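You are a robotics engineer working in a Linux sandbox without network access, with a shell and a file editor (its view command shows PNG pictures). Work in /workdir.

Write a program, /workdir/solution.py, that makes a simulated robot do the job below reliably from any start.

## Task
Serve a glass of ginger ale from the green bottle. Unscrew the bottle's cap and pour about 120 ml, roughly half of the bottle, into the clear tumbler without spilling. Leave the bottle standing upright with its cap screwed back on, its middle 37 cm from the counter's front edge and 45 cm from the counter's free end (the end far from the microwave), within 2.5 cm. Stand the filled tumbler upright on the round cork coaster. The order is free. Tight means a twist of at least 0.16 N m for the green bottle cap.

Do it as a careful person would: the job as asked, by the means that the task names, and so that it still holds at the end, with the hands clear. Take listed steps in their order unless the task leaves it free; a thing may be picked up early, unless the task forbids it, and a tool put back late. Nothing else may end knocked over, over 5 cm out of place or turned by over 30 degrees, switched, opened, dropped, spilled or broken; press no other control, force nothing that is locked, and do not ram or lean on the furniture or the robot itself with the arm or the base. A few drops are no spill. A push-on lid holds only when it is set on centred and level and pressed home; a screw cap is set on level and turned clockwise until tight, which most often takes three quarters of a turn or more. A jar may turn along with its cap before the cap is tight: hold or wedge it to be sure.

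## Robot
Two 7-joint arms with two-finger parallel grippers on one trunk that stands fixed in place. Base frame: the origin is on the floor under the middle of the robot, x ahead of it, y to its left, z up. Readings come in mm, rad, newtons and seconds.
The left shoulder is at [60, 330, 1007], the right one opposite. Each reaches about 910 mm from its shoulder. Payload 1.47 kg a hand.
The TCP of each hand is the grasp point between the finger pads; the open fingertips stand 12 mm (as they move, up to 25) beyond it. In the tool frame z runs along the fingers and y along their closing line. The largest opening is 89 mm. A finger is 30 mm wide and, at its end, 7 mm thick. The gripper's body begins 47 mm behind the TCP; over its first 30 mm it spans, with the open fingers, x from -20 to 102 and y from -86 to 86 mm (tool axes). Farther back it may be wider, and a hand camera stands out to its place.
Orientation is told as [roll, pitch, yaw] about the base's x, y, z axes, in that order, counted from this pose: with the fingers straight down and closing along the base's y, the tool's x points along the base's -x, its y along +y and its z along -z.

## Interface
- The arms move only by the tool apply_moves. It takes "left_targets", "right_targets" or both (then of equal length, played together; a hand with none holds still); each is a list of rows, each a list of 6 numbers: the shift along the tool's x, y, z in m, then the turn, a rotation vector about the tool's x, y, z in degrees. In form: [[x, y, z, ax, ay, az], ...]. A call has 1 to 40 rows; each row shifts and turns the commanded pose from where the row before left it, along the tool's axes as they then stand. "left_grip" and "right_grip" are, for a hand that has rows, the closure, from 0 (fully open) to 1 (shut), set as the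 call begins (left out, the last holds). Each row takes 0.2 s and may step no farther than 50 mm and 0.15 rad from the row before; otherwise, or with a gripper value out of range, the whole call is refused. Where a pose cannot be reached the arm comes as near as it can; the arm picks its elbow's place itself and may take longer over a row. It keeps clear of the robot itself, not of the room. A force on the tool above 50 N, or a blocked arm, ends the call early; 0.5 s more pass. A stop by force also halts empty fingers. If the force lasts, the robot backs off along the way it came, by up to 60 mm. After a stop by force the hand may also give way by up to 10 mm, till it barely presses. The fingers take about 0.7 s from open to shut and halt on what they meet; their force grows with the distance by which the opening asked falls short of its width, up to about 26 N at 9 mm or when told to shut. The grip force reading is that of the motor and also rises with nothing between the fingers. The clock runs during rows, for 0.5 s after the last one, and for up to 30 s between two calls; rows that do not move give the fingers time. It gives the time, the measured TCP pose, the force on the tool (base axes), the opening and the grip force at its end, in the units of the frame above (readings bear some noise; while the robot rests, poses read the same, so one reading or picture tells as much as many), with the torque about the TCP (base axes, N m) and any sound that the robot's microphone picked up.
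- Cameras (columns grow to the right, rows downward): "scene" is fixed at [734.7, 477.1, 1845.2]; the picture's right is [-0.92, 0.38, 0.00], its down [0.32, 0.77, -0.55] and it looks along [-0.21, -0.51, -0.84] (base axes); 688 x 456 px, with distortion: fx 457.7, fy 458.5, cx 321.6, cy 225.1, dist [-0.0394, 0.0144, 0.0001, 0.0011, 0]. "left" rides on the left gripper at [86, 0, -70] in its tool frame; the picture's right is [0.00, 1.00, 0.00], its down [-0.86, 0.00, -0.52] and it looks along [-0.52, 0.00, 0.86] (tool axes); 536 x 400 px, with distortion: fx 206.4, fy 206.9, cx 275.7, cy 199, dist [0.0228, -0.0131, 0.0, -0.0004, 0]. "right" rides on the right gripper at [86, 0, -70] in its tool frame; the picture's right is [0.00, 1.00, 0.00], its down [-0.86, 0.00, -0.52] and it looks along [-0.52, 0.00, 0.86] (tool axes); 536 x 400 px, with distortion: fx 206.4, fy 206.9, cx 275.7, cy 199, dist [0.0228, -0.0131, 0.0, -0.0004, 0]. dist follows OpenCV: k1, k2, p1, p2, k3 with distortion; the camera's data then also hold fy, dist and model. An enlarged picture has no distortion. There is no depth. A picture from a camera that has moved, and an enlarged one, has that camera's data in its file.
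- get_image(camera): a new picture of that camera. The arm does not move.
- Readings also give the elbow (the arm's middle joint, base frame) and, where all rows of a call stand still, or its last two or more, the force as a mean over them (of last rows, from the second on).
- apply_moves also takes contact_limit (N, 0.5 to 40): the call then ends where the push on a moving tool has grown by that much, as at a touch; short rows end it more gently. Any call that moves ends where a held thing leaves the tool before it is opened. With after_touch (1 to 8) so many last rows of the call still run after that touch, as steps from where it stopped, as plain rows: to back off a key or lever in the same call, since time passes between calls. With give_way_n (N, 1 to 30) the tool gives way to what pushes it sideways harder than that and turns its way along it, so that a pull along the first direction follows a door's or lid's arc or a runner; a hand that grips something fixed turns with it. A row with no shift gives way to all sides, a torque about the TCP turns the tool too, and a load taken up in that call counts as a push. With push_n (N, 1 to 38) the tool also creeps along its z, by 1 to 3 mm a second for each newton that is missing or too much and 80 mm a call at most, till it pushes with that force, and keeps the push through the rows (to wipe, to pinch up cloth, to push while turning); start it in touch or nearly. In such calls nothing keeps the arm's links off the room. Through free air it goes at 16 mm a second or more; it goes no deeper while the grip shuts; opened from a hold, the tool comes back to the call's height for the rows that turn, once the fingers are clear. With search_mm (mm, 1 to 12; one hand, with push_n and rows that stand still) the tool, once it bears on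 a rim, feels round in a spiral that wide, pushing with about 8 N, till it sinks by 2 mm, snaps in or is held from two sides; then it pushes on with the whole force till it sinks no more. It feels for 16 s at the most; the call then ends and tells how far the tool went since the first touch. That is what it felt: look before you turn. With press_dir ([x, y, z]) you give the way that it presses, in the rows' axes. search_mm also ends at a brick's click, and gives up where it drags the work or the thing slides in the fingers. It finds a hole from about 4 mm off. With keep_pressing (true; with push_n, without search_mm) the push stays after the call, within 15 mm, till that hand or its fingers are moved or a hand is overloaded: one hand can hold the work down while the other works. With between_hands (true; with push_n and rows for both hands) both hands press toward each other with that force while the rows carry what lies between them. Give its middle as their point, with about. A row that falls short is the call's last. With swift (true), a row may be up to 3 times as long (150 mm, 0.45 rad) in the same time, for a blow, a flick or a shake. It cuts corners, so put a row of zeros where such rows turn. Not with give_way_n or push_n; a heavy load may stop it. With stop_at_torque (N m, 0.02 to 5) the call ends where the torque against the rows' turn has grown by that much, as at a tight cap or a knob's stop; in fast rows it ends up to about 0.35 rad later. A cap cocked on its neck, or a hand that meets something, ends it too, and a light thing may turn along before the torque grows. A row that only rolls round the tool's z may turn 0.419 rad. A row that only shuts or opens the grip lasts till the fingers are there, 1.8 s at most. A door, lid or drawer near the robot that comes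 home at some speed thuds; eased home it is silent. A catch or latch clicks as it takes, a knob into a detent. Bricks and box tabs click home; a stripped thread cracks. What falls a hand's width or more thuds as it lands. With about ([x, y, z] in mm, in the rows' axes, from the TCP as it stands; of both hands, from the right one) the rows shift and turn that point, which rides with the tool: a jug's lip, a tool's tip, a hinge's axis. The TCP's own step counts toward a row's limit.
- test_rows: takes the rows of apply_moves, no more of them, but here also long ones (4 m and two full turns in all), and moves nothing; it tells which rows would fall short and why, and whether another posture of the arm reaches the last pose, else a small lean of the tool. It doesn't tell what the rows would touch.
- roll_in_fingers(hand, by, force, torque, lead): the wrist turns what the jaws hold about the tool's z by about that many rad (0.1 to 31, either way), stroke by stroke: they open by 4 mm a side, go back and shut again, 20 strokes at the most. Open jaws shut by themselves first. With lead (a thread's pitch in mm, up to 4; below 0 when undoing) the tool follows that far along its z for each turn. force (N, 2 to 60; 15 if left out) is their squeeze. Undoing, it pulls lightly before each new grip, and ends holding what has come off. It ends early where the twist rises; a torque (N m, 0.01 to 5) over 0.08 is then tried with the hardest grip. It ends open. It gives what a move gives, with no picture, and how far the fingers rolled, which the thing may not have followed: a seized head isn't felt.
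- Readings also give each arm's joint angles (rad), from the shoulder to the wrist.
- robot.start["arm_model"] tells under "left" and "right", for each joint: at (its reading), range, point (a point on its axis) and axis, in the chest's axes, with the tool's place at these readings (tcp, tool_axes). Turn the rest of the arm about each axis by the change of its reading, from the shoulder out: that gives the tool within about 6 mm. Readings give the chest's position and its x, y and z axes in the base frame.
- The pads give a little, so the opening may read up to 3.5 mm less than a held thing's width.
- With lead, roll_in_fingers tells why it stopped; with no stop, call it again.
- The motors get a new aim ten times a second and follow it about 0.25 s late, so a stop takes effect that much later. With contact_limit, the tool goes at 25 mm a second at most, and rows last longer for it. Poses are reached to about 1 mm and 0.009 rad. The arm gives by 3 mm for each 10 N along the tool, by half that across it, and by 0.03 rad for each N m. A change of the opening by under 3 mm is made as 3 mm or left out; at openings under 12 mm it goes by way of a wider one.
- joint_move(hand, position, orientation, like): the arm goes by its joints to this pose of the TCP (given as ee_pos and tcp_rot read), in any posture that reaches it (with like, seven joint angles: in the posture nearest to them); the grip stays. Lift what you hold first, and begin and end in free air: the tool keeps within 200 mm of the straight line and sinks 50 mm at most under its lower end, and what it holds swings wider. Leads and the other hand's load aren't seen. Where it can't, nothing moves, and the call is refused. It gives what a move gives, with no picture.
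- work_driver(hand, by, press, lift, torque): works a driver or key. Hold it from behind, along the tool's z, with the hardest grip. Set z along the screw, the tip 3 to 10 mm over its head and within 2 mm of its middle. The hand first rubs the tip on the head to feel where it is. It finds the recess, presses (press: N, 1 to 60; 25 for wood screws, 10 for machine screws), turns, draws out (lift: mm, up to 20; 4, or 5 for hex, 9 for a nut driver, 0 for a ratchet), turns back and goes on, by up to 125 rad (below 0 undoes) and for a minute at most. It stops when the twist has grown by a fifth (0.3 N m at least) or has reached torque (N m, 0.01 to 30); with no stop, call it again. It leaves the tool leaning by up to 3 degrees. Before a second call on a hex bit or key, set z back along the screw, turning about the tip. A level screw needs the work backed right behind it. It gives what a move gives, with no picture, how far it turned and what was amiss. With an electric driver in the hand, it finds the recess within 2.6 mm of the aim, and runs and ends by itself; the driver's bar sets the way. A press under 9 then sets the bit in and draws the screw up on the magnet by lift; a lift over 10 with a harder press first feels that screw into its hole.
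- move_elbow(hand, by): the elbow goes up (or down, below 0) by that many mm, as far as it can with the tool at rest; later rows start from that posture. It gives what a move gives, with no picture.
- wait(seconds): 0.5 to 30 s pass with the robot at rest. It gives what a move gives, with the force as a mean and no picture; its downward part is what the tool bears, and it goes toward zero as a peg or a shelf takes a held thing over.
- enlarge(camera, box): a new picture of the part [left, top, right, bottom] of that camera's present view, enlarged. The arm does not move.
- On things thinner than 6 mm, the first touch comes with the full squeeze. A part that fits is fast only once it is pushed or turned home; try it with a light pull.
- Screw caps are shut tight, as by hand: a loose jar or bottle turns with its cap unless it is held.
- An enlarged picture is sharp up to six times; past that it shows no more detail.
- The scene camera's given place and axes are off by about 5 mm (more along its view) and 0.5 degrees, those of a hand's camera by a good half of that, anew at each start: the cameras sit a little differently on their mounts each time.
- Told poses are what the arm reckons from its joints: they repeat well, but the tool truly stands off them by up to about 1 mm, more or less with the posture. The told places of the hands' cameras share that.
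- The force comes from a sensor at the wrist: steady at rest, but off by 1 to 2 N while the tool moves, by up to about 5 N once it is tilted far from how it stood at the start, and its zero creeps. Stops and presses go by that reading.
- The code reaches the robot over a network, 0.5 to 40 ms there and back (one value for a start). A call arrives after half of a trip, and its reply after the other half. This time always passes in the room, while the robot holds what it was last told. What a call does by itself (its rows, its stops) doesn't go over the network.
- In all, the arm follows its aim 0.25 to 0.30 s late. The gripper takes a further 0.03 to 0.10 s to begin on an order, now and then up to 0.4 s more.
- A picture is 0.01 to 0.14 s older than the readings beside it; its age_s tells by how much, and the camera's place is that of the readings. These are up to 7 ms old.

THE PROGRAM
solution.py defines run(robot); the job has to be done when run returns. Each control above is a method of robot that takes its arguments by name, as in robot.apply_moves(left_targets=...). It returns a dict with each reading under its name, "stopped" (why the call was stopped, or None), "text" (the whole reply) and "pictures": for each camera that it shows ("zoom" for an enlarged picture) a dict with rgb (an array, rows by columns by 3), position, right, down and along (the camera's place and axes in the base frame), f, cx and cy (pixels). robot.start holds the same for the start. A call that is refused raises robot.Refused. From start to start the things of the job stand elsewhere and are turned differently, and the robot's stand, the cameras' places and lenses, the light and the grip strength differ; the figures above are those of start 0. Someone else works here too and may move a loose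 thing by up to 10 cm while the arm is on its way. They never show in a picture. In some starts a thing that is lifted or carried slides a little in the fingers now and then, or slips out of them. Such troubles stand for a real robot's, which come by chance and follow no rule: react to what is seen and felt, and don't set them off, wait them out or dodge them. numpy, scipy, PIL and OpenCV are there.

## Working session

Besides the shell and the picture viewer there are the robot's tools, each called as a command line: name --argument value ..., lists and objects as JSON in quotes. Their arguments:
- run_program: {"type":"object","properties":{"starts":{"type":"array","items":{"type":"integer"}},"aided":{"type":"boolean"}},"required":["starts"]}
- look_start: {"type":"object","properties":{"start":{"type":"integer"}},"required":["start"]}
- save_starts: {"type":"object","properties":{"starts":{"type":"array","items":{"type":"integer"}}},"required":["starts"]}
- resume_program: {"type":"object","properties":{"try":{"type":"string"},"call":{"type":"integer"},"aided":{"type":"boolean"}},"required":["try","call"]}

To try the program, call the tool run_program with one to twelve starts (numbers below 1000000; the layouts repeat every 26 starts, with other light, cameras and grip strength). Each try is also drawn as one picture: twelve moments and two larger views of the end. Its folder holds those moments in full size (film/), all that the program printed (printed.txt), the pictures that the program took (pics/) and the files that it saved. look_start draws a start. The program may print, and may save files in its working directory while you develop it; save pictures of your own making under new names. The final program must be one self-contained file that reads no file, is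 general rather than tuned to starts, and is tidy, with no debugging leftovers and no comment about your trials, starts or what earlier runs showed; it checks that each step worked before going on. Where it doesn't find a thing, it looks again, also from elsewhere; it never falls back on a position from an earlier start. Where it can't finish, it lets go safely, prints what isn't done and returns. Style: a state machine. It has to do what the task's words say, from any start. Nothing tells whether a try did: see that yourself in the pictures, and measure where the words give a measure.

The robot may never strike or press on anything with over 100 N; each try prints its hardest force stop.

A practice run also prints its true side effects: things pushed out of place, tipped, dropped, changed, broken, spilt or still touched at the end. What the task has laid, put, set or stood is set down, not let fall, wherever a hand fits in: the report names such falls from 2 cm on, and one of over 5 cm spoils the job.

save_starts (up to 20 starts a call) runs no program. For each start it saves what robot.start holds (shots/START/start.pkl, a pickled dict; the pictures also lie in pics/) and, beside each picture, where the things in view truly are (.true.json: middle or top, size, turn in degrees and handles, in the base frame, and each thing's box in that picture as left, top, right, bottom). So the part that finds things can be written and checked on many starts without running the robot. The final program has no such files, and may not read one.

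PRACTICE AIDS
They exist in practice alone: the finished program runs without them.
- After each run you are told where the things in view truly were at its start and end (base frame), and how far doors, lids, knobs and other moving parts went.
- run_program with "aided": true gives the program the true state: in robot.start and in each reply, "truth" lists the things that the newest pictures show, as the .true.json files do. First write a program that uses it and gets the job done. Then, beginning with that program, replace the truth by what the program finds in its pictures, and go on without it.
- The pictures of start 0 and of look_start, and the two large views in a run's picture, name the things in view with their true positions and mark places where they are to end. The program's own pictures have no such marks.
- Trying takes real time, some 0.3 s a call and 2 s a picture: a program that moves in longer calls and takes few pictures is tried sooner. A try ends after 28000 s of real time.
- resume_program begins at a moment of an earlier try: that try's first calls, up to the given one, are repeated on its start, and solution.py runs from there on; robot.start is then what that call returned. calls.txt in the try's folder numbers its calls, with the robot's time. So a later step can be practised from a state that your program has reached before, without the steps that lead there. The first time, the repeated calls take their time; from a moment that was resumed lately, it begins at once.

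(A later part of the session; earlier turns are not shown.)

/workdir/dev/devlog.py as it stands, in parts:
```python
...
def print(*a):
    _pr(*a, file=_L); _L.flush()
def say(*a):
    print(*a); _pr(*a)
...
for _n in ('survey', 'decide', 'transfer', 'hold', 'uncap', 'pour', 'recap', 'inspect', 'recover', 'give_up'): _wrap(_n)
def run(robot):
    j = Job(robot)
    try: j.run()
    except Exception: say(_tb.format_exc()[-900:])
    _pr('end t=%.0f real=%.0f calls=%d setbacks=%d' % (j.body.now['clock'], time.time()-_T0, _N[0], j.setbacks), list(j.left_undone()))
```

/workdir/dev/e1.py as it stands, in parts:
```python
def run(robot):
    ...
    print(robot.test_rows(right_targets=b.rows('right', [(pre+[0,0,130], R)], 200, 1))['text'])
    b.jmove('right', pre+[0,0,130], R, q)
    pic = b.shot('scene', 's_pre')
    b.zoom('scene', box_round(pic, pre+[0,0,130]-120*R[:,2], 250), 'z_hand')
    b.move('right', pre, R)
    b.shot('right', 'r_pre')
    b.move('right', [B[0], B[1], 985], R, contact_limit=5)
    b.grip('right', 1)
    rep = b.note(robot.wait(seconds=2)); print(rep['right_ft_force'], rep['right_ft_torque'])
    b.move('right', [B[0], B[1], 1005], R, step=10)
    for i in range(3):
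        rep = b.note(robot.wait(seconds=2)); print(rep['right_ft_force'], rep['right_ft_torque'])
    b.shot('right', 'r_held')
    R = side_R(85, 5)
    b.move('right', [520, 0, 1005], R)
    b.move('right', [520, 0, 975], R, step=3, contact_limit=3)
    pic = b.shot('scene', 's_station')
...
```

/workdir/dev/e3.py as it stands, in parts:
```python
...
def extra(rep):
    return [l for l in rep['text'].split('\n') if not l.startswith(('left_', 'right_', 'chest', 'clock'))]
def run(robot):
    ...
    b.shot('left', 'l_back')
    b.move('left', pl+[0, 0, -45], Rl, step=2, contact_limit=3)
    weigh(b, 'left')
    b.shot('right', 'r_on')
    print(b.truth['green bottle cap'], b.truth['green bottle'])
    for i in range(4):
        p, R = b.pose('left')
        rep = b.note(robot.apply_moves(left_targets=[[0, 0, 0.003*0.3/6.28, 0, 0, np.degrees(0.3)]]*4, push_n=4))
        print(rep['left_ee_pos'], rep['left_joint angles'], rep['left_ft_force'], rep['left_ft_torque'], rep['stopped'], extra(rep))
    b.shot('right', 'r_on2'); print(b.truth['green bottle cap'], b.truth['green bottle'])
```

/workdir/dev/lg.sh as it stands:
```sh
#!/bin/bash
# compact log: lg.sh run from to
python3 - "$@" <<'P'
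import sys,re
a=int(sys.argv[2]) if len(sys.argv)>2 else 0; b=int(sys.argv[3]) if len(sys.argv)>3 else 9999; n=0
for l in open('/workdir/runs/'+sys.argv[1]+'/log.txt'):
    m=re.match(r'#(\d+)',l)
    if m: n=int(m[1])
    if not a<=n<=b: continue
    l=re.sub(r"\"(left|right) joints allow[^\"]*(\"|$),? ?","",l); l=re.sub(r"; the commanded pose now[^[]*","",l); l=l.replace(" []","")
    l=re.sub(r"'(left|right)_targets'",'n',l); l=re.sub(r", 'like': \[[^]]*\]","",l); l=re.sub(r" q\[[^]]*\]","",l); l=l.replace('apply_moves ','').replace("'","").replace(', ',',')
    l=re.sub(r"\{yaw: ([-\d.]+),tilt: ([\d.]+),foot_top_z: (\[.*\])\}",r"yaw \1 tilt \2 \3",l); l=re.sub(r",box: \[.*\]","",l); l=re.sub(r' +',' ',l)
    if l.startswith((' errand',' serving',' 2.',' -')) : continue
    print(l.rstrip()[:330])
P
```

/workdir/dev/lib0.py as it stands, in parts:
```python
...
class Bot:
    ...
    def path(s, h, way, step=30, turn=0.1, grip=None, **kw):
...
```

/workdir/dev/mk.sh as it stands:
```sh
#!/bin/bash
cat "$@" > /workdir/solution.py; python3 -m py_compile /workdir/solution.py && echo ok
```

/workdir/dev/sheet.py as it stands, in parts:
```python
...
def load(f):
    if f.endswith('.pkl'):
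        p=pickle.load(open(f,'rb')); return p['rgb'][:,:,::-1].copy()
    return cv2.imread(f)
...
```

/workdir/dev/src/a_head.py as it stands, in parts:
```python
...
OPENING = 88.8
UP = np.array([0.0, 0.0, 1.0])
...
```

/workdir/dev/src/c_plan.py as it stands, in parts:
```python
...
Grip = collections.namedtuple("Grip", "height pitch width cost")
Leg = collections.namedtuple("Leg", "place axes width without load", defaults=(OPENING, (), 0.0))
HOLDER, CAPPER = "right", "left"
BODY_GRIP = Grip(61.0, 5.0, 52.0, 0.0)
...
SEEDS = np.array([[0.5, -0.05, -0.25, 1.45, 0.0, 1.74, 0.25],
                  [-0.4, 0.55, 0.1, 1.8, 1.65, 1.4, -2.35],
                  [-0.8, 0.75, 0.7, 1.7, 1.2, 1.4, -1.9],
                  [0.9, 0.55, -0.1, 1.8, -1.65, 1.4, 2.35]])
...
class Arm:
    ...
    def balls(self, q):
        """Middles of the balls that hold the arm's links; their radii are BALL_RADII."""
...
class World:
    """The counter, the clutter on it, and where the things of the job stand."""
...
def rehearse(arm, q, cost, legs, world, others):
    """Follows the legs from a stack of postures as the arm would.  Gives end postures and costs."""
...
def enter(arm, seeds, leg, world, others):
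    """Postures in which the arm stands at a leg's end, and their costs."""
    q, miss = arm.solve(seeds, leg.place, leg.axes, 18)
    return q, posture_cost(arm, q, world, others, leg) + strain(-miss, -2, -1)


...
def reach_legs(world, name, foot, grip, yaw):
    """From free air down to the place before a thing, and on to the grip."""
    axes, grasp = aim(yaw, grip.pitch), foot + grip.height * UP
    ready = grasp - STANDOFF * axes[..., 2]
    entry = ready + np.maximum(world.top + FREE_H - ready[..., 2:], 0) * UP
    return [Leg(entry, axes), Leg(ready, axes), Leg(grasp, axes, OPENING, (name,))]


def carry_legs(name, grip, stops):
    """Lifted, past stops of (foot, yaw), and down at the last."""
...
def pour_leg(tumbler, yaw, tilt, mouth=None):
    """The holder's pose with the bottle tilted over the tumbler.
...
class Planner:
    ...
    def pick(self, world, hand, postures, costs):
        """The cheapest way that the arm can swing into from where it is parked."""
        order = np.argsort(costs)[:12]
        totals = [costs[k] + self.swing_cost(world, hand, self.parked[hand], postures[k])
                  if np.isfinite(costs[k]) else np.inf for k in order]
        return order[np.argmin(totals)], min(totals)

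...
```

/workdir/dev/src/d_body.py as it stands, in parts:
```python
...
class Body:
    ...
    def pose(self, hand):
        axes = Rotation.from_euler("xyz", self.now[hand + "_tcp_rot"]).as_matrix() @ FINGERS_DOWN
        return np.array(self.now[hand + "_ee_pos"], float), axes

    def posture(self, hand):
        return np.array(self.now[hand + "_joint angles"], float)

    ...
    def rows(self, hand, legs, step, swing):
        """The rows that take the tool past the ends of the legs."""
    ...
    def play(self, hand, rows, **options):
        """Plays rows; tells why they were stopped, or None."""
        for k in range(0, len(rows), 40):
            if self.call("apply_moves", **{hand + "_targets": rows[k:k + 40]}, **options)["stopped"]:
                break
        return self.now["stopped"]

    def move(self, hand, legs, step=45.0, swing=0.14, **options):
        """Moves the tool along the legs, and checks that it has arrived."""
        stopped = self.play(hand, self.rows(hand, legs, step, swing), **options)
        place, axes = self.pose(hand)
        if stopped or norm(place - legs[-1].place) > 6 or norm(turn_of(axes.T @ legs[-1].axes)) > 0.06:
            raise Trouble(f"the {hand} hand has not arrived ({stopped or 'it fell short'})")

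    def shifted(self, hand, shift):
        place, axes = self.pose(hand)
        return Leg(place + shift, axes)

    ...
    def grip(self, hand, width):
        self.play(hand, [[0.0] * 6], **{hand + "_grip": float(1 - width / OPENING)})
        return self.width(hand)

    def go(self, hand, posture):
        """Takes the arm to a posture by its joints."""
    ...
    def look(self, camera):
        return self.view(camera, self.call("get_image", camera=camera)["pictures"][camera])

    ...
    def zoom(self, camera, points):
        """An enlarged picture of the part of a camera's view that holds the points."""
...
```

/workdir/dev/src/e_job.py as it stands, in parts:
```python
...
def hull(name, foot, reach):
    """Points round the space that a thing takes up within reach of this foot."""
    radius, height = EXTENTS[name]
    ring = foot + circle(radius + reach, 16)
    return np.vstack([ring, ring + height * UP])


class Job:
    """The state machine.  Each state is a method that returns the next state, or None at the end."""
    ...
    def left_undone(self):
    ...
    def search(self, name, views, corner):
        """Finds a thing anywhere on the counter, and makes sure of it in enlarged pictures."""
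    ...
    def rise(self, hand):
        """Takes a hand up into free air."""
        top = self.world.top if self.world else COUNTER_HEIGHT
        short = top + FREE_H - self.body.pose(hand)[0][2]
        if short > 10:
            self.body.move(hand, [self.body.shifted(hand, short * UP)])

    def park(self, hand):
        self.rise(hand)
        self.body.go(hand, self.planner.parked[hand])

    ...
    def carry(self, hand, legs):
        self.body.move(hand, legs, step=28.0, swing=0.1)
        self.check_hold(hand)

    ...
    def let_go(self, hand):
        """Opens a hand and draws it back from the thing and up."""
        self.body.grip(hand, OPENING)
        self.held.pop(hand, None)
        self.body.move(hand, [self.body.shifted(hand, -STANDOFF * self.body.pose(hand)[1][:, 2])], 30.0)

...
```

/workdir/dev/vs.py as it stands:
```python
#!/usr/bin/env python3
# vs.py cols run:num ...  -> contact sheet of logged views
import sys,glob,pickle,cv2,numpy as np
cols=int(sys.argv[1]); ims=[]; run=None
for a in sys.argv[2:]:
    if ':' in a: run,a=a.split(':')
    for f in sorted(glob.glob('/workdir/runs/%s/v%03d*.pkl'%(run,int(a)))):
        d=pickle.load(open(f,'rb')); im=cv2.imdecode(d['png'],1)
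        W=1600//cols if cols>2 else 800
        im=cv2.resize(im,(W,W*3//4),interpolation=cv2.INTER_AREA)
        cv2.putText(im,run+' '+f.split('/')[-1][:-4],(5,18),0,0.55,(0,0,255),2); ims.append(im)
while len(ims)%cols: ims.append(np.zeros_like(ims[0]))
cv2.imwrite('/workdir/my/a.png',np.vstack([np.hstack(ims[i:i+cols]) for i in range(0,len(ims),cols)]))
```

```bash
cd /workdir/dev && cat > mkres.py <<'E'
#!/usr/bin/env python3
# mkres.py run call [extra.py ...]: dev build that resumes from a job snapshot
import sys,pickle,base64,zlib,glob,re,subprocess,numpy as np,os
run,call=sys.argv[1],int(sys.argv[2])
d='/workdir/runs/'+run
snap=open(d+'/job%03d.pkl'%call,'rb').read()
s=int(re.search(r'start(\d+)',run)[1])
if os.path.exists(d+'/start.pkl'): st=pickle.load(open(d+'/start.pkl','rb'))
else:
    st=pickle.load(open('/workdir/shots/%d/start.pkl'%s,'rb'))
    st['pictures']={c:{**p,'rgb':p['rgb'].shape} for c,p in st['pictures'].items()}
blob=base64.b85encode(zlib.compress(pickle.dumps((snap,st,call)))).decode()
open('/tmp/res.py','w').write('\nRESUME = %r\n'%blob)
subprocess.run(['./mk.sh']+sorted(glob.glob('src/*.py'))+['devlog.py','/tmp/res.py']+sys.argv[3:])
E
chmod +x mkres.py
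python3 - <<'E'
s=open('/workdir/dev/devlog.py').read()
s=s[:s.index('def run(robot):')]+'''RESUME = None
def restore(robot):
    import base64, zlib
    snap, st, call = _pk.loads(zlib.decompress(base64.b85decode(RESUME))); _N[0] = call
    n, state, mounts = _pk.loads(snap)[:3]
    st['pictures'] = {c: {**p, 'rgb': np.zeros(p['rgb'], np.uint8)} for c, p in st['pictures'].items()}
    j = Job(types.SimpleNamespace(start=st)); j.body.robot = robot
    j.body.now = {**st, **robot.start}
    for c in mounts: j.body.mounts[c][:] = mounts[c]
    def back(p):
        k, v = p
        if k == 'W':
            w = World.__new__(World); vars(w).update(v); return w
        if k == 'G': return Grip(*v)
        if k == 'S': return types.SimpleNamespace(**{a: back(x) for a, x in v.items()})
        if k == 'D': return {a: back(x) for a, x in v.items()}
        if k == 'T': return tuple(back(x) for x in v)
        return v
    vars(j).update({k: back(v) for k, v in state.items()})
    j.body.call('wait', seconds=0.5)
    return j, n
def experiment(j, n):
    j.survey = getattr(j, n); j.run()
def run(robot):
    if RESUME: j, n = restore(robot)
    else:
        j = Job(robot)
        _pk.dump({**robot.start, 'pictures': {c: {**p, 'rgb': p['rgb'].shape} for c, p in robot.start['pictures'].items()}}, open('start.pkl', 'wb'))
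    try: experiment(j, n) if RESUME else j.run()
    except Exception: say(_tb.format_exc()[-900:])
    _pr('end t=%.0f real=%.0f calls=%d setbacks=%d' % (j.body.now['clock'], time.time()-_T0, _N[0], j.setbacks), list(j.left_undone()))
'''
open('/workdir/dev/devlog.py','w').write(s)
E
cat > x1.py <<'E'

def experiment(j, n):
    b, w, plan = j.body, j.world, j.serving
    L = 'left'
    spot = np.array([430., 420., w.top])
    ax = b.pose(L)[1]
    b.move(L, [Leg(spot + 150*UP, ax), Leg(spot + 36*UP, ax)])
    b.play(L, b.rows(L, [Leg(spot + 20*UP, ax)], 3, 0.1), contact_limit=3.0)
    b.grip(L, OPENING); j.rise(L)
    T = w.feet['tumbler']; g = Grip(62., 30., 79., 0)
    arm = b.arms[L]
    yaws = np.repeat([-70., -80., -90., -100.], 4); seeds = np.tile(SEEDS, (4, 1))
    legs = reach_legs(w, 'tumbler', T, g, yaws)
    others = b.arms['right'].balls(b.posture('right')[None])[0]
    q, c = enter(arm, seeds, legs[0], w, others)
    _, c = rehearse(arm, q, c, legs[1:], w, others)
    k, tot = j.planner.pick(w, L, q, c); say('left', yaws[k], tot, c)
    j.park(L); b.go(L, q[k])
    legs = reach_legs(w, 'tumbler', T, g, yaws[k])
    b.move(L, legs[1:], 25.0); b.grip(L, 0.0)
    b.move(L, [b.shifted(L, 6*UP)])
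    T = T + 6*UP
    foot = w.feet['bottle']
    j.carry(HOLDER, carry_legs("bottle", BODY_GRIP, [(foot, plan.first)])[:1])
    j.carry(HOLDER, [pour_leg(T, plan.yaw, 0)])
    b.look(HOLDER); b.look(L)
    j.carry(HOLDER, [pour_leg(T, plan.yaw, t) for t in (22, 45, 60)])
    def weigh(th):
        r = b.call('wait', seconds=0.5)
        say('W', th, r['clock'], r['left_mean force'][2], r['right_mean force'][2], r['right_ft_torque'])
        return r['left_mean force'][2]
    f0 = np.mean([weigh(60), weigh(60), weigh(60)])
    for th, cnt in ((68, 2), (74, 4), (80, 7), (86, 7), (92, 5)):
        b.play(HOLDER, b.rows(HOLDER, [pour_leg(T, plan.yaw, th)], 28, 0.15)); say('M', th, b.now['clock'], b.now['left_ft_force'][2])
        for i in range(cnt):
            f = weigh(th)
            if i == 1: b.look(HOLDER); b.zoom(L, hull('tumbler', T, 10))
            if f0 - f > 1.25: break
        if f0 - f > 1.25: break
    b.play(HOLDER, b.rows(HOLDER, [pour_leg(T, plan.yaw, t) for t in (80, 60)], 28, 0.15)); say('M', 60, b.now['clock'])
    for i in range(4): weigh(60)
    j.carry(HOLDER, [pour_leg(T, plan.yaw, t) for t in (45, 22, 0)])
    weigh(0)
    b.play(L, b.rows(L, [b.shifted(L, -12*UP)], 3, 0.1), contact_limit=3.5)
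    T = T - 6*UP
    j.let_go(L)
    for c in ('left', 'right', 'scene'): b.zoom(c, hull('tumbler', T, 10))
    b.call('wait', seconds=15)
    for c in ('left', 'right', 'scene'): b.zoom(c, hull('tumbler', T, 10))
E
./mkres.py 009_start5 65 x1.py
```

```text
ok
```

resume_program --try "009_start5" --call 65 --aided true

```text
start 5: the program ran to its end; ended at 250 s after 69 calls; force stops 0; side effects: green bottle is still touched; picture: runs/010_start5/film.png
truly, at the start (base frame, mm): green bottle middle [903.0, -285.0, 999.0], turned 148.0 degrees; tumbler middle [601.0, -78.0, 971.0], turned 114.0 degrees; counter top top [685.0, -30.0, 925.0], turned 0.0 degrees; coaster middle [524.0, 177.0, 928.0], turned 1.0 degrees
truly, at the end (base frame, mm): green bottle middle [414.0, 166.0, 1038.0], turned 170.0 degrees; tumbler middle [526.0, 172.0, 977.0], turned 106.0 degrees; counter top top [685.0, -30.0, 925.0], turned 0.0 degrees; coaster middle [524.0, 176.0, 928.0], turned 1.0 degrees; pill bottle cap middle [924.0, 50.0, 1044.0], turned 0.0 degrees; pill bottle middle [924.0, 50.0, 986.0], turned 0.0 degrees
truly, parts that move: second counter drawer slides from 0 (shut) to 400 (open) mm: 0 at the start, 0 to 0 on the way, 0 at the end; top counter drawer slides from 0 (shut) to 400 (open) mm: 0 at the start, 0 to 0 on the way, 0 at the end
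left -100.0 5.908399594238632 [ inf  inf  inf  inf  inf  inf  inf  inf  inf  inf  inf  inf  inf 5.91  inf  inf]
W 60 191.7 -2.67 -2.18 [-0.09, 0.02, 0.09]
W 60 192.7 -2.64 -2.16 [-0.08, 0.01, 0.07]
W 60 193.8 -2.64 -2.14 [-0.06, 0.03, 0.07]
M 68 194.5 -2.7
W 68 195.6 -2.65 -2.26 [-0.04, 0.01, 0.02]
W 68 196.6 -2.63 -2.27 [-0.07, 0.02, 0.03]
M 74 197.6 -2.7
W 74 198.6 -2.73 -2.24 [-0.03, 0.02, 0.08]
W 74 199.7 -2.76 -2.22 [-0.02, 0.02, 0.06]
W 74 200.9 -2.8 -2.22 [-0.04, 0.01, 0.08]
W 74 201.9 -2.79 -2.21 [-0.01, 0.02, 0.07]
M 80 202.7 -3.0
W 80 203.8 -3.01 -1.71 [-0.06, 0.01, 0.07]
W 80 204.8 -3.13 -1.56 [-0.08, 0.01, 0.06]
W 80 206.0 -3.19 -1.54 [-0.08, 0.01, 0.05]
W 80 207.1 -3.21 -1.48 [-0.1, 0.01, 0.05]
W 80 208.1 -3.25 -1.45 [-0.07, 0.02, 0.04]
W 80 209.1 -3.29 -1.44 [-0.07, 0.01, 0.05]
W 80 210.2 -3.31 -1.39 [-0.08, 0.01, 0.06]
M 86 211.0 -3.3
W 86 212.0 -3.47 -1.49 [-0.04, 0.03, 0.03]
W 86 213.0 -3.6 -1.37 [-0.04, 0.03, 0.04]
W 86 214.2 -3.67 -1.27 [-0.03, 0.02, 0.02]
W 86 215.3 -3.71 -1.23 [-0.02, 0.03, 0.01]
W 86 216.3 -3.79 -1.24 [-0.06, 0.02, 0.03]
W 86 217.3 -3.79 -1.21 [-0.03, 0.02, 0.05]
W 86 218.4 -3.75 -1.21 [-0.02, 0.03, 0.02]
M 92 219.2 -3.8
W 92 220.2 -3.96 -1.02 [-0.04, 0.04, 0.06]
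M 60 221.8
W 60 222.9 -4.15 -0.4 [-0.11, 0.0, 0.0]
W 60 223.9 -4.1 -0.43 [-0.11, -0.01, 0.01]
W 60 224.9 -4.11 -0.42 [-0.11, 0.0, 0.03]
W 60 226.0 -4.13 -0.45 [-0.11, -0.01, 0.02]
W 0 230.0 -4.09 -0.63 [-0.09, 0.04, 0.07]
end t=250 real=1269 calls=134 setbacks=0 ['the pour (0 ml are in the tumbler)', 'the cap is not tight on the bottle', 'the bottle is not at its place']
```

```bash
cd /workdir/dev && ./lg.sh 010_start5 78 140 | cut -c1-220; ./vs.py 3 010_start5:$(ls /workdir/runs/010_start5/v*.pkl | sed 's/.*v0*\([0-9]*\)_.*/\1/' | sort -n | tail -14 | tr '\n' ' ')
```

```text
#78 t=187.5 (2s) get_image {camera: right}
#79 t=187.5 (2s) get_image {camera: left}
#80 t=190.6 (11s) {n: 12} | r p[425.7,165.0,1034.9] w51.6 F[0.6,0.4,-2.2] T[-0.07,0.01,0.05]
 truth green bottle [ 438. 169. 1042.] yaw 156.0 tilt 60 [976.0,1108.0]
#81 t=191.7 (11s) wait {seconds: 0.5} | l p[526.8,175.1,997.7] w76.5 F[0.0,-0.22,-2.67] T[0.05,-0.02,-0.06] | r p[425.7,165.1,1034.9] w51.6 F[0.7,0.49,-2.18] T[-0.09,0.02,0.09]
W 60 191.7 -2.67 -2.18 [-0.09,0.02,0.09]
#82 t=192.7 (3s) wait {seconds: 0.5} | l p[526.8,175.1,997.7] w76.5 F[0.01,-0.22,-2.64] T[0.02,-0.03,-0.03] | r p[425.7,165.1,1034.9] w51.6 F[0.72,0.48,-2.16] T[-0.08,0.01,0.07]
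W 60 192.7 -2.64 -2.16 [-0.08,0.01,0.07]
#83 t=193.8 (2s) wait {seconds: 0.5} | l p[526.8,175.1,997.7] w76.5 F[0.01,-0.22,-2.64] T[0.07,-0.01,-0.06] | r p[425.7,165.1,1034.9] w51.6 F[0.73,0.47,-2.14] T[-0.06,0.03,0.07]
W 60 193.8 -2.64 -2.14 [-0.06,0.03,0.07]
#84 t=194.5 (6s) {n: 1} | r p[422.6,164.9,1039.2] w51.6 F[0.6,0.3,-2.2] T[-0.08,0.01,0.05]
 truth green bottle [ 435. 168. 1045.] yaw 149.0 tilt 68 [986.0,1103.0]
M 68 194.5 -2.7
#85 t=195.6 (11s) wait {seconds: 0.5} | l p[526.8,175.1,997.7] w76.5 F[-0.01,-0.18,-2.65] T[0.04,-0.01,-0.06] | r p[422.6,165.2,1039.8] w51.6 F[0.41,0.19,-2.26] T[-0.04,0.01,0.02]
 truth green bottle [ 436. 169. 1045.] yaw 149.0 tilt 68 [986.0,1104.0]
W 68 195.6 -2.65 -2.26 [-0.04,0.01,0.02]
#86 t=196.6 (4s) wait {seconds: 0.5} | l p[526.8,175.1,997.7] w76.5 F[-0.05,-0.19,-2.63] T[0.02,-0.02,-0.04] | r p[422.5,165.2,1039.8] w51.6 F[0.4,0.22,-2.27] T[-0.07,0.02,0.03]
W 68 196.6 -2.63 -2.27 [-0.07,0.02,0.03]
#87 t=196.6 (3s) get_image {camera: right}
#88 t=196.6 (2s) enlarge {camera: left}
#89 t=197.6 (13s) {n: 1} | r p[422.7,164.9,1043.6] w51.6 F[0.6,0.4,-2.2] T[-0.05,0.02,0.06]
 truth green bottle [ 436. 169. 1047.] yaw 139.0 tilt 74 [995.0,1099.0]
M 74 197.6 -2.7
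#90 t=198.6 (25s) wait {seconds: 0.5} | l p[526.8,175.1,997.7] w76.5 F[-0.03,-0.23,-2.73] T[0.01,-0.01,-0.05] | r p[422.8,164.8,1043.5] w51.6 F[0.62,0.28,-2.24] T[-0.03,0.02,0.08]
W 74 198.6 -2.73 -2.24 [-0.03,0.02,0.08]
#91 t=199.7 (24s) wait {seconds: 0.5} | l p[526.8,175.1,997.7] w76.5 F[-0.04,-0.23,-2.76] T[0.01,-0.01,-0.06] | r p[422.8,164.8,1043.6] w51.6 F[0.66,0.29,-2.22] T[-0.02,0.02,0.06]
W 74 199.7 -2.76 -2.22 [-0.02,0.02,0.06]
#92 t=199.7 (3s) get_image {camera: right}
#93 t=199.7 (5s) enlarge {camera: left}
#94 t=200.9 (23s) wait {seconds: 0.5} | l p[526.8,175.1,997.7] w76.5 F[0.0,-0.22,-2.8] T[0.02,-0.01,-0.05] | r p[422.8,164.8,1043.5] w51.6 F[0.68,0.27,-2.22] T[-0.04,0.01,0.08]
W 74 200.9 -2.8 -2.22 [-0.04,0.01,0.08]
#95 t=201.9 (16s) wait {seconds: 0.5} | l p[526.8,175.1,997.7] w76.5 F[-0.03,-0.24,-2.79] T[0.04,-0.03,-0.03] | r p[422.8,164.8,1043.5] w51.6 F[0.7,0.28,-2.21] T[-0.01,0.02,0.07]
W 74 201.9 -2.79 -2.21 [-0.01,0.02,0.07]
#96 t=202.7 (12s) {n: 1} | r p[422.8,165.1,1048.8] w51.6 F[0.7,0.1,-1.9] T[-0.07,0.01,0.05]
 truth green bottle [ 437. 169. 1051.] yaw 126.0 tilt 80 [1006.0,1097.0]
M 80 202.7 -3.0
#97 t=203.8 (18s) wait {seconds: 0.5} | l p[526.8,175.0,997.6] w76.5 F[-0.03,-0.25,-3.01] T[0.04,-0.03,-0.03] | r p[422.8,165.3,1048.2] w51.6 F[0.72,0.23,-1.71] T[-0.06,0.01,0.07]
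W 80 203.8 -3.01 -1.71 [-0.06,0.01,0.07]
#98 t=204.8 (19s) wait {seconds: 0.5} | l p[526.8,175.0,997.6] w76.5 F[-0.04,-0.21,-3.13] T[0.02,-0.02,-0.04] | r p[422.8,165.3,1048.3] w51.6 F[0.72,0.23,-1.56] T[-0.08,0.01,0.06]
W 80 204.8 -3.13 -1.56 [-0.08,0.01,0.06]
#99 t=204.8 (3s) get_image {camera: right}
#100 t=204.8 (4s) enlarge {camera: left}
#101 t=206.0 (28s) wait {seconds: 0.5} | l p[526.8,175.0,997.6] w76.5 F[-0.05,-0.19,-3.19] T[0.03,-0.02,-0.05] | r p[422.8,165.3,1048.2] w51.6 F[0.71,0.22,-1.54] T[-0.08,0.01,0.05]
W 80 206.0 -3.19 -1.54 [-0.08,0.01,0.05]
#102 t=207.1 (27s) wait {seconds: 0.5} | l p[526.8,175.0,997.6] w76.5 F[-0.03,-0.2,-3.21] T[0.05,-0.02,-0.06] | r p[422.8,165.3,1048.3] w51.6 F[0.67,0.21,-1.48] T[-0.1,0.01,0.05]
W 80 207.1 -3.21 -1.48 [-0.1,0.01,0.05]
#103 t=208.1 (26s) wait {seconds: 0.5} | l p[526.8,175.1,997.6] w76.5 F[-0.04,-0.19,-3.25] T[0.04,-0.02,-0.05] | r p[422.8,165.3,1048.3] w51.6 F[0.63,0.22,-1.45] T[-0.07,0.02,0.04]
W 80 208.1 -3.25 -1.45 [-0.07,0.02,0.04]
#104 t=209.1 (28s) wait {seconds: 0.5} | l p[526.8,175.0,997.6] w76.5 F[-0.05,-0.22,-3.29] T[0.01,-0.02,-0.04] | r p[422.8,165.3,1048.3] w51.6 F[0.65,0.21,-1.44] T[-0.07,0.01,0.05]
W 80 209.1 -3.29 -1.44 [-0.07,0.01,0.05]
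#105 t=210.2 (21s) wait {seconds: 0.5} | l p[526.8,175.0,997.6] w76.5 F[-0.02,-0.21,-3.31] T[0.03,-0.02,-0.05] | r p[422.8,165.3,1048.3] w51.6 F[0.63,0.21,-1.39] T[-0.08,0.01,0.06]
W 80 210.2 -3.31 -1.39 [-0.08,0.01,0.06]
#106 t=211.0 (22s) {n: 1} | r p[423.7,165.4,1055.7] w51.6 F[0.6,0.3,-1.7] T[-0.04,0.03,0.02]
 truth green bottle [ 438. 169. 1057.] yaw 109.0 tilt 86 [1018.0,1095.0]
M 86 211.0 -3.3
#107 t=212.0 (30s) wait {seconds: 0.5} | l p[526.8,175.0,997.5] w76.5 F[-0.03,-0.19,-3.47] T[0.01,-0.03,-0.03] | r p[423.7,165.3,1055.7] w51.6 F[0.43,0.23,-1.49] T[-0.04,0.03,0.03]
W 86 212.0 -3.47 -1.49 [-0.04,0.03,0.03]
#108 t=213.0 (34s) wait {seconds: 0.5} | l p[526.8,175.0,997.5] w76.5 F[-0.05,-0.19,-3.6] T[0.02,-0.03,-0.03] | r p[423.7,165.3,1055.7] w51.6 F[0.51,0.25,-1.37] T[-0.04,0.03,0.04]
W 86 213.0 -3.6 -1.37 [-0.04,0.03,0.04]
#109 t=213.0 (4s) get_image {camera: right}
#110 t=213.0 (5s) enlarge {camera: left}
#111 t=214.2 (24s) wait {seconds: 0.5} | l p[526.8,175.0,997.5] w76.5 F[-0.07,-0.22,-3.67] T[0.03,-0.02,-0.04] | r p[423.7,165.3,1055.7] w51.6 F[0.47,0.23,-1.27] T[-0.03,0.02,0.02]
W 86 214.2 -3.67 -1.27 [-0.03,0.02,0.02]
#112 t=215.3 (20s) wait {seconds: 0.5} | l p[526.8,175.0,997.5] w76.5 F[-0.08,-0.21,-3.71] T[0.01,-0.02,-0.05] | r p[423.7,165.3,1055.7] w51.6 F[0.47,0.26,-1.23] T[-0.02,0.03,0.01]
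W 86 215.3 -3.71 -1.23 [-0.02,0.03,0.01]
#113 t=216.3 (25s) wait {seconds: 0.5} | l p[526.8,175.0,997.5] w76.5 F[-0.09,-0.22,-3.79] T[0.06,-0.05,-0.03] | r p[423.7,165.3,1055.7] w51.6 F[0.46,0.3,-1.24] T[-0.06,0.02,0.03]
W 86 216.3 -3.79 -1.24 [-0.06,0.02,0.03]
#114 t=217.3 (24s) wait {seconds: 0.5} | l p[526.8,175.0,997.5] w76.5 F[-0.1,-0.23,-3.79] T[0.04,-0.03,-0.05] | r p[423.7,165.2,1055.7] w51.6 F[0.48,0.26,-1.21] T[-0.03,0.02,0.05]
W 86 217.3 -3.79 -1.21 [-0.03,0.02,0.05]
#115 t=218.4 (18s) wait {seconds: 0.5} | l p[526.8,175.0,997.5] w76.5 F[-0.09,-0.21,-3.75] T[0.03,-0.03,-0.04] | r p[423.7,165.3,1055.7] w51.6 F[0.51,0.24,-1.21] T[-0.02,0.03,0.02]
W 86 218.4 -3.75 -1.21 [-0.02,0.03,0.02]
#116 t=219.2 (16s) {n: 1} | r p[425.5,165.8,1061.7] w51.6 F[0.5,0.5,-1.1] T[-0.05,0.03,0.04]
 truth green bottle [ 440. 169. 1061.] yaw 89.0 tilt 92 [1025.0,1097.0]
M 92 219.2 -3.8
#117 t=220.2 (20s) wait {seconds: 0.5} | l p[526.8,175.0,997.4] w76.5 F[-0.13,-0.23,-3.96] T[0.0,-0.03,-0.02] | r p[425.5,165.7,1061.5] w51.6 F[0.56,0.31,-1.02] T[-0.04,0.04,0.06]
W 92 220.2 -3.96 -1.02 [-0.04,0.04,0.06]
#118 t=221.8 (31s) {n: 5} | r p[425.4,164.7,1033.4] w51.6 F[0.2,0.3,-0.5] T[-0.1,0.0,0.0]
 truth green bottle [ 438. 168. 1041.] yaw 156.0 tilt 60 [975.0,1106.0]
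M 60 221.8
#119 t=222.9 (8s) wait {seconds: 0.5} | l p[526.8,175.0,997.4] w76.5 F[-0.14,-0.22,-4.15] T[0.07,-0.05,-0.02] | r p[425.4,164.6,1033.8] w51.6 F[0.33,0.35,-0.4] T[-0.11,0.0,0.0]
W 60 222.9 -4.15 -0.4 [-0.11,0.0,0.0]
#120 t=223.9 (5s) wait {seconds: 0.5} | l p[526.8,175.0,997.4] w76.5 F[-0.14,-0.24,-4.1] T[0.04,-0.03,-0.05] | r p[425.4,164.6,1033.7] w51.6 F[0.32,0.34,-0.43] T[-0.11,-0.01,0.01]
W 60 223.9 -4.1 -0.43 [-0.11,-0.01,0.01]
#121 t=224.9 (5s) wait {seconds: 0.5} | l p[526.8,175.0,997.4] w76.5 F[-0.17,-0.23,-4.11] T[-0.01,-0.03,-0.03] | r p[425.4,164.6,1033.7] w51.6 F[0.3,0.33,-0.42] T[-0.11,0.0,0.03]
W 60 224.9 -4.11 -0.42 [-0.11,0.0,0.03]
#122 t=226.0 (4s) wait {seconds: 0.5} | l p[526.8,175.0,997.4] w76.5 F[-0.16,-0.23,-4.13] T[0.02,-0.05,0.0] | r p[425.4,164.6,1033.7] w51.6 F[0.29,0.32,-0.45] T[-0.11,-0.01,0.02]
W 60 226.0 -4.13 -0.45 [-0.11,-0.01,0.02]
#123 t=229.0 (13s) {n: 12} | r p[414.6,163.9,1022.8] w51.6 F[0.7,0.3,-0.6] T[-0.08,0.04,0.09]
 truth green bottle [ 414. 166. 1037.] yaw 170.0 tilt 0 [963.0,1112.0]
#124 t=230.0 (4s) wait {seconds: 0.5} | l p[526.8,175.0,997.4] w76.5 F[-0.21,-0.2,-4.09] T[0.01,-0.05,-0.01] | r p[414.7,164.1,1023.3] w51.6 F[0.53,0.41,-0.63] T[-0.09,0.04,0.07]
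W 0 230.0 -4.09 -0.63 [-0.09,0.04,0.07]
#125 t=231.4 (6s) {n: 5,contact_limit: 3.5} | l p[527.1,174.6,994.7] w76.5 F[-0.1,-0.4,-0.7] T[-0.04,-0.09,-0.05] STOP stopped in row 4 (left hand): the force on the tool changed by as much as was asked["stopped in row 4
 truth tumbler [526. 172. 977.] yaw 106.0 tilt 0 [931.0,1023.0]
#126 t=232.4 (3s) {n: 1,left_grip: 0.0} | l p[527.1,174.6,994.7] w88.8 F[-0.18,-0.28,-0.11] T[0.02,-0.03,-0.04]
#127 t=233.8 (4s) {n: 3} | l p[538.1,243.8,1034.7] w88.8 F[-0.1,-0.5,-0.2] T[0.01,-0.04,-0.05]
#128 t=233.8 (3s) enlarge {camera: left}
#129 t=233.8 (3s) enlarge {camera: right}
#130 t=233.8 (3s) enlarge {camera: scene}
#131 t=249.6 (44s) wait {seconds: 15} | l p[538.0,243.7,1034.7] w88.8 F[-0.13,-0.36,-0.33] T[-0.04,-0.02,-0.03] | r p[414.5,164.1,1023.3] w51.6 F[0.58,0.22,-0.66] T[-0.1,0.02,0.04]
#132 t=249.6 (2s) enlarge {camera: left}
#133 t=249.6 (2s) enlarge {camera: right}
#134 t=249.6 (2s) enlarge {camera: scene}
```

View /workdir/my/a.png

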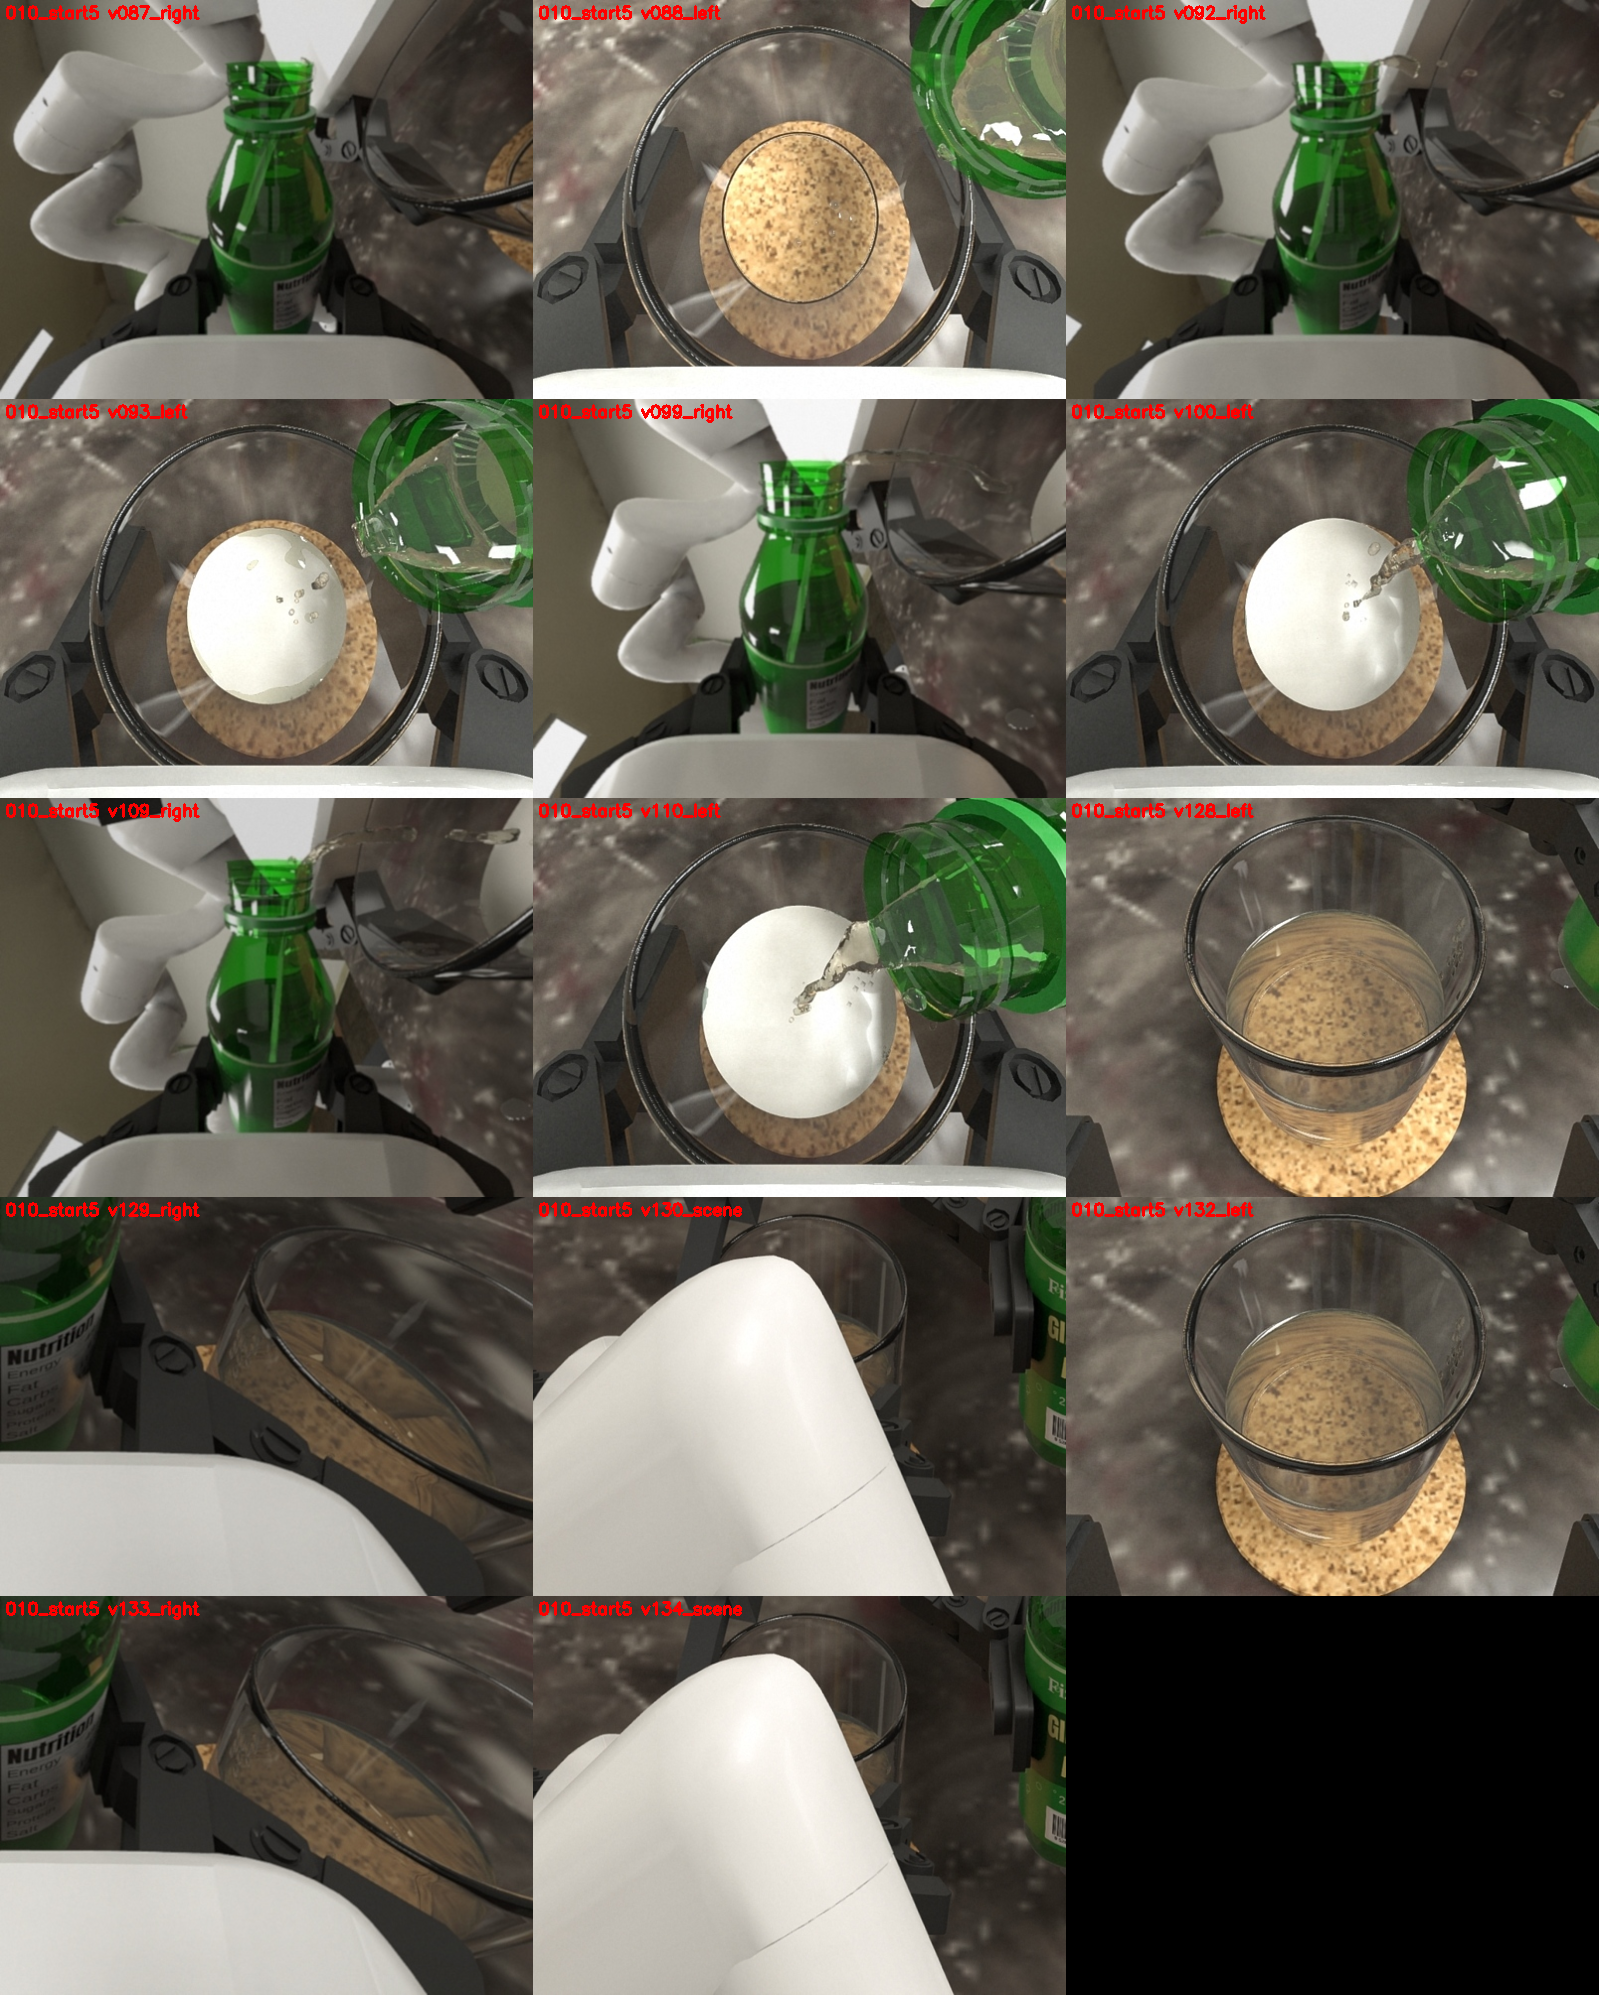

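```bash
cd /workdir/dev && for s in 0 2 5 13; do echo $s; ./lg.sh 009_start$s | grep -A9 "== hold" | grep enlarge | head -3; done; ./vs.py 2 009_start0:31 009_start5:52 009_start2:33 010_start5:78; python3 -c "
import pickle,cv2
d=pickle.load(open('/workdir/runs/009_start0/v031_right.pkl','rb')); print(cv2.imdecode(d['png'],1).shape,d['picture'])"
```

```text
0
#29 t=54.3 (2s) enlarge {camera: right}
#31 t=55.8 (3s) enlarge {camera: right}
2
#47 t=72.2 (1s) enlarge {camera: right}
#49 t=73.6 (1s) enlarge {camera: right}
5
#50 t=86.9 (2s) enlarge {camera: right}
#52 t=88.4 (3s) enlarge {camera: right}
13
#118 t=129.5 (2s) enlarge {camera: right}
#119 t=129.5 (2s) enlarge {camera: right}
#121 t=131.0 (2s) enlarge {camera: right}
(396, 536, 3) {'position': array([ 403.7,   45.1, 1082.6]), 'right': array([ 0.9814, -0.192 ,  0.0015]), 'down': array([-0.1116, -0.5773, -0.8089]), 'along': array([ 0.1561,  0.7937, -0.588 ]), 'f': 354.9, 'cx': 270.5, 'cy': 236.6, 'age_s': 0.036}
```

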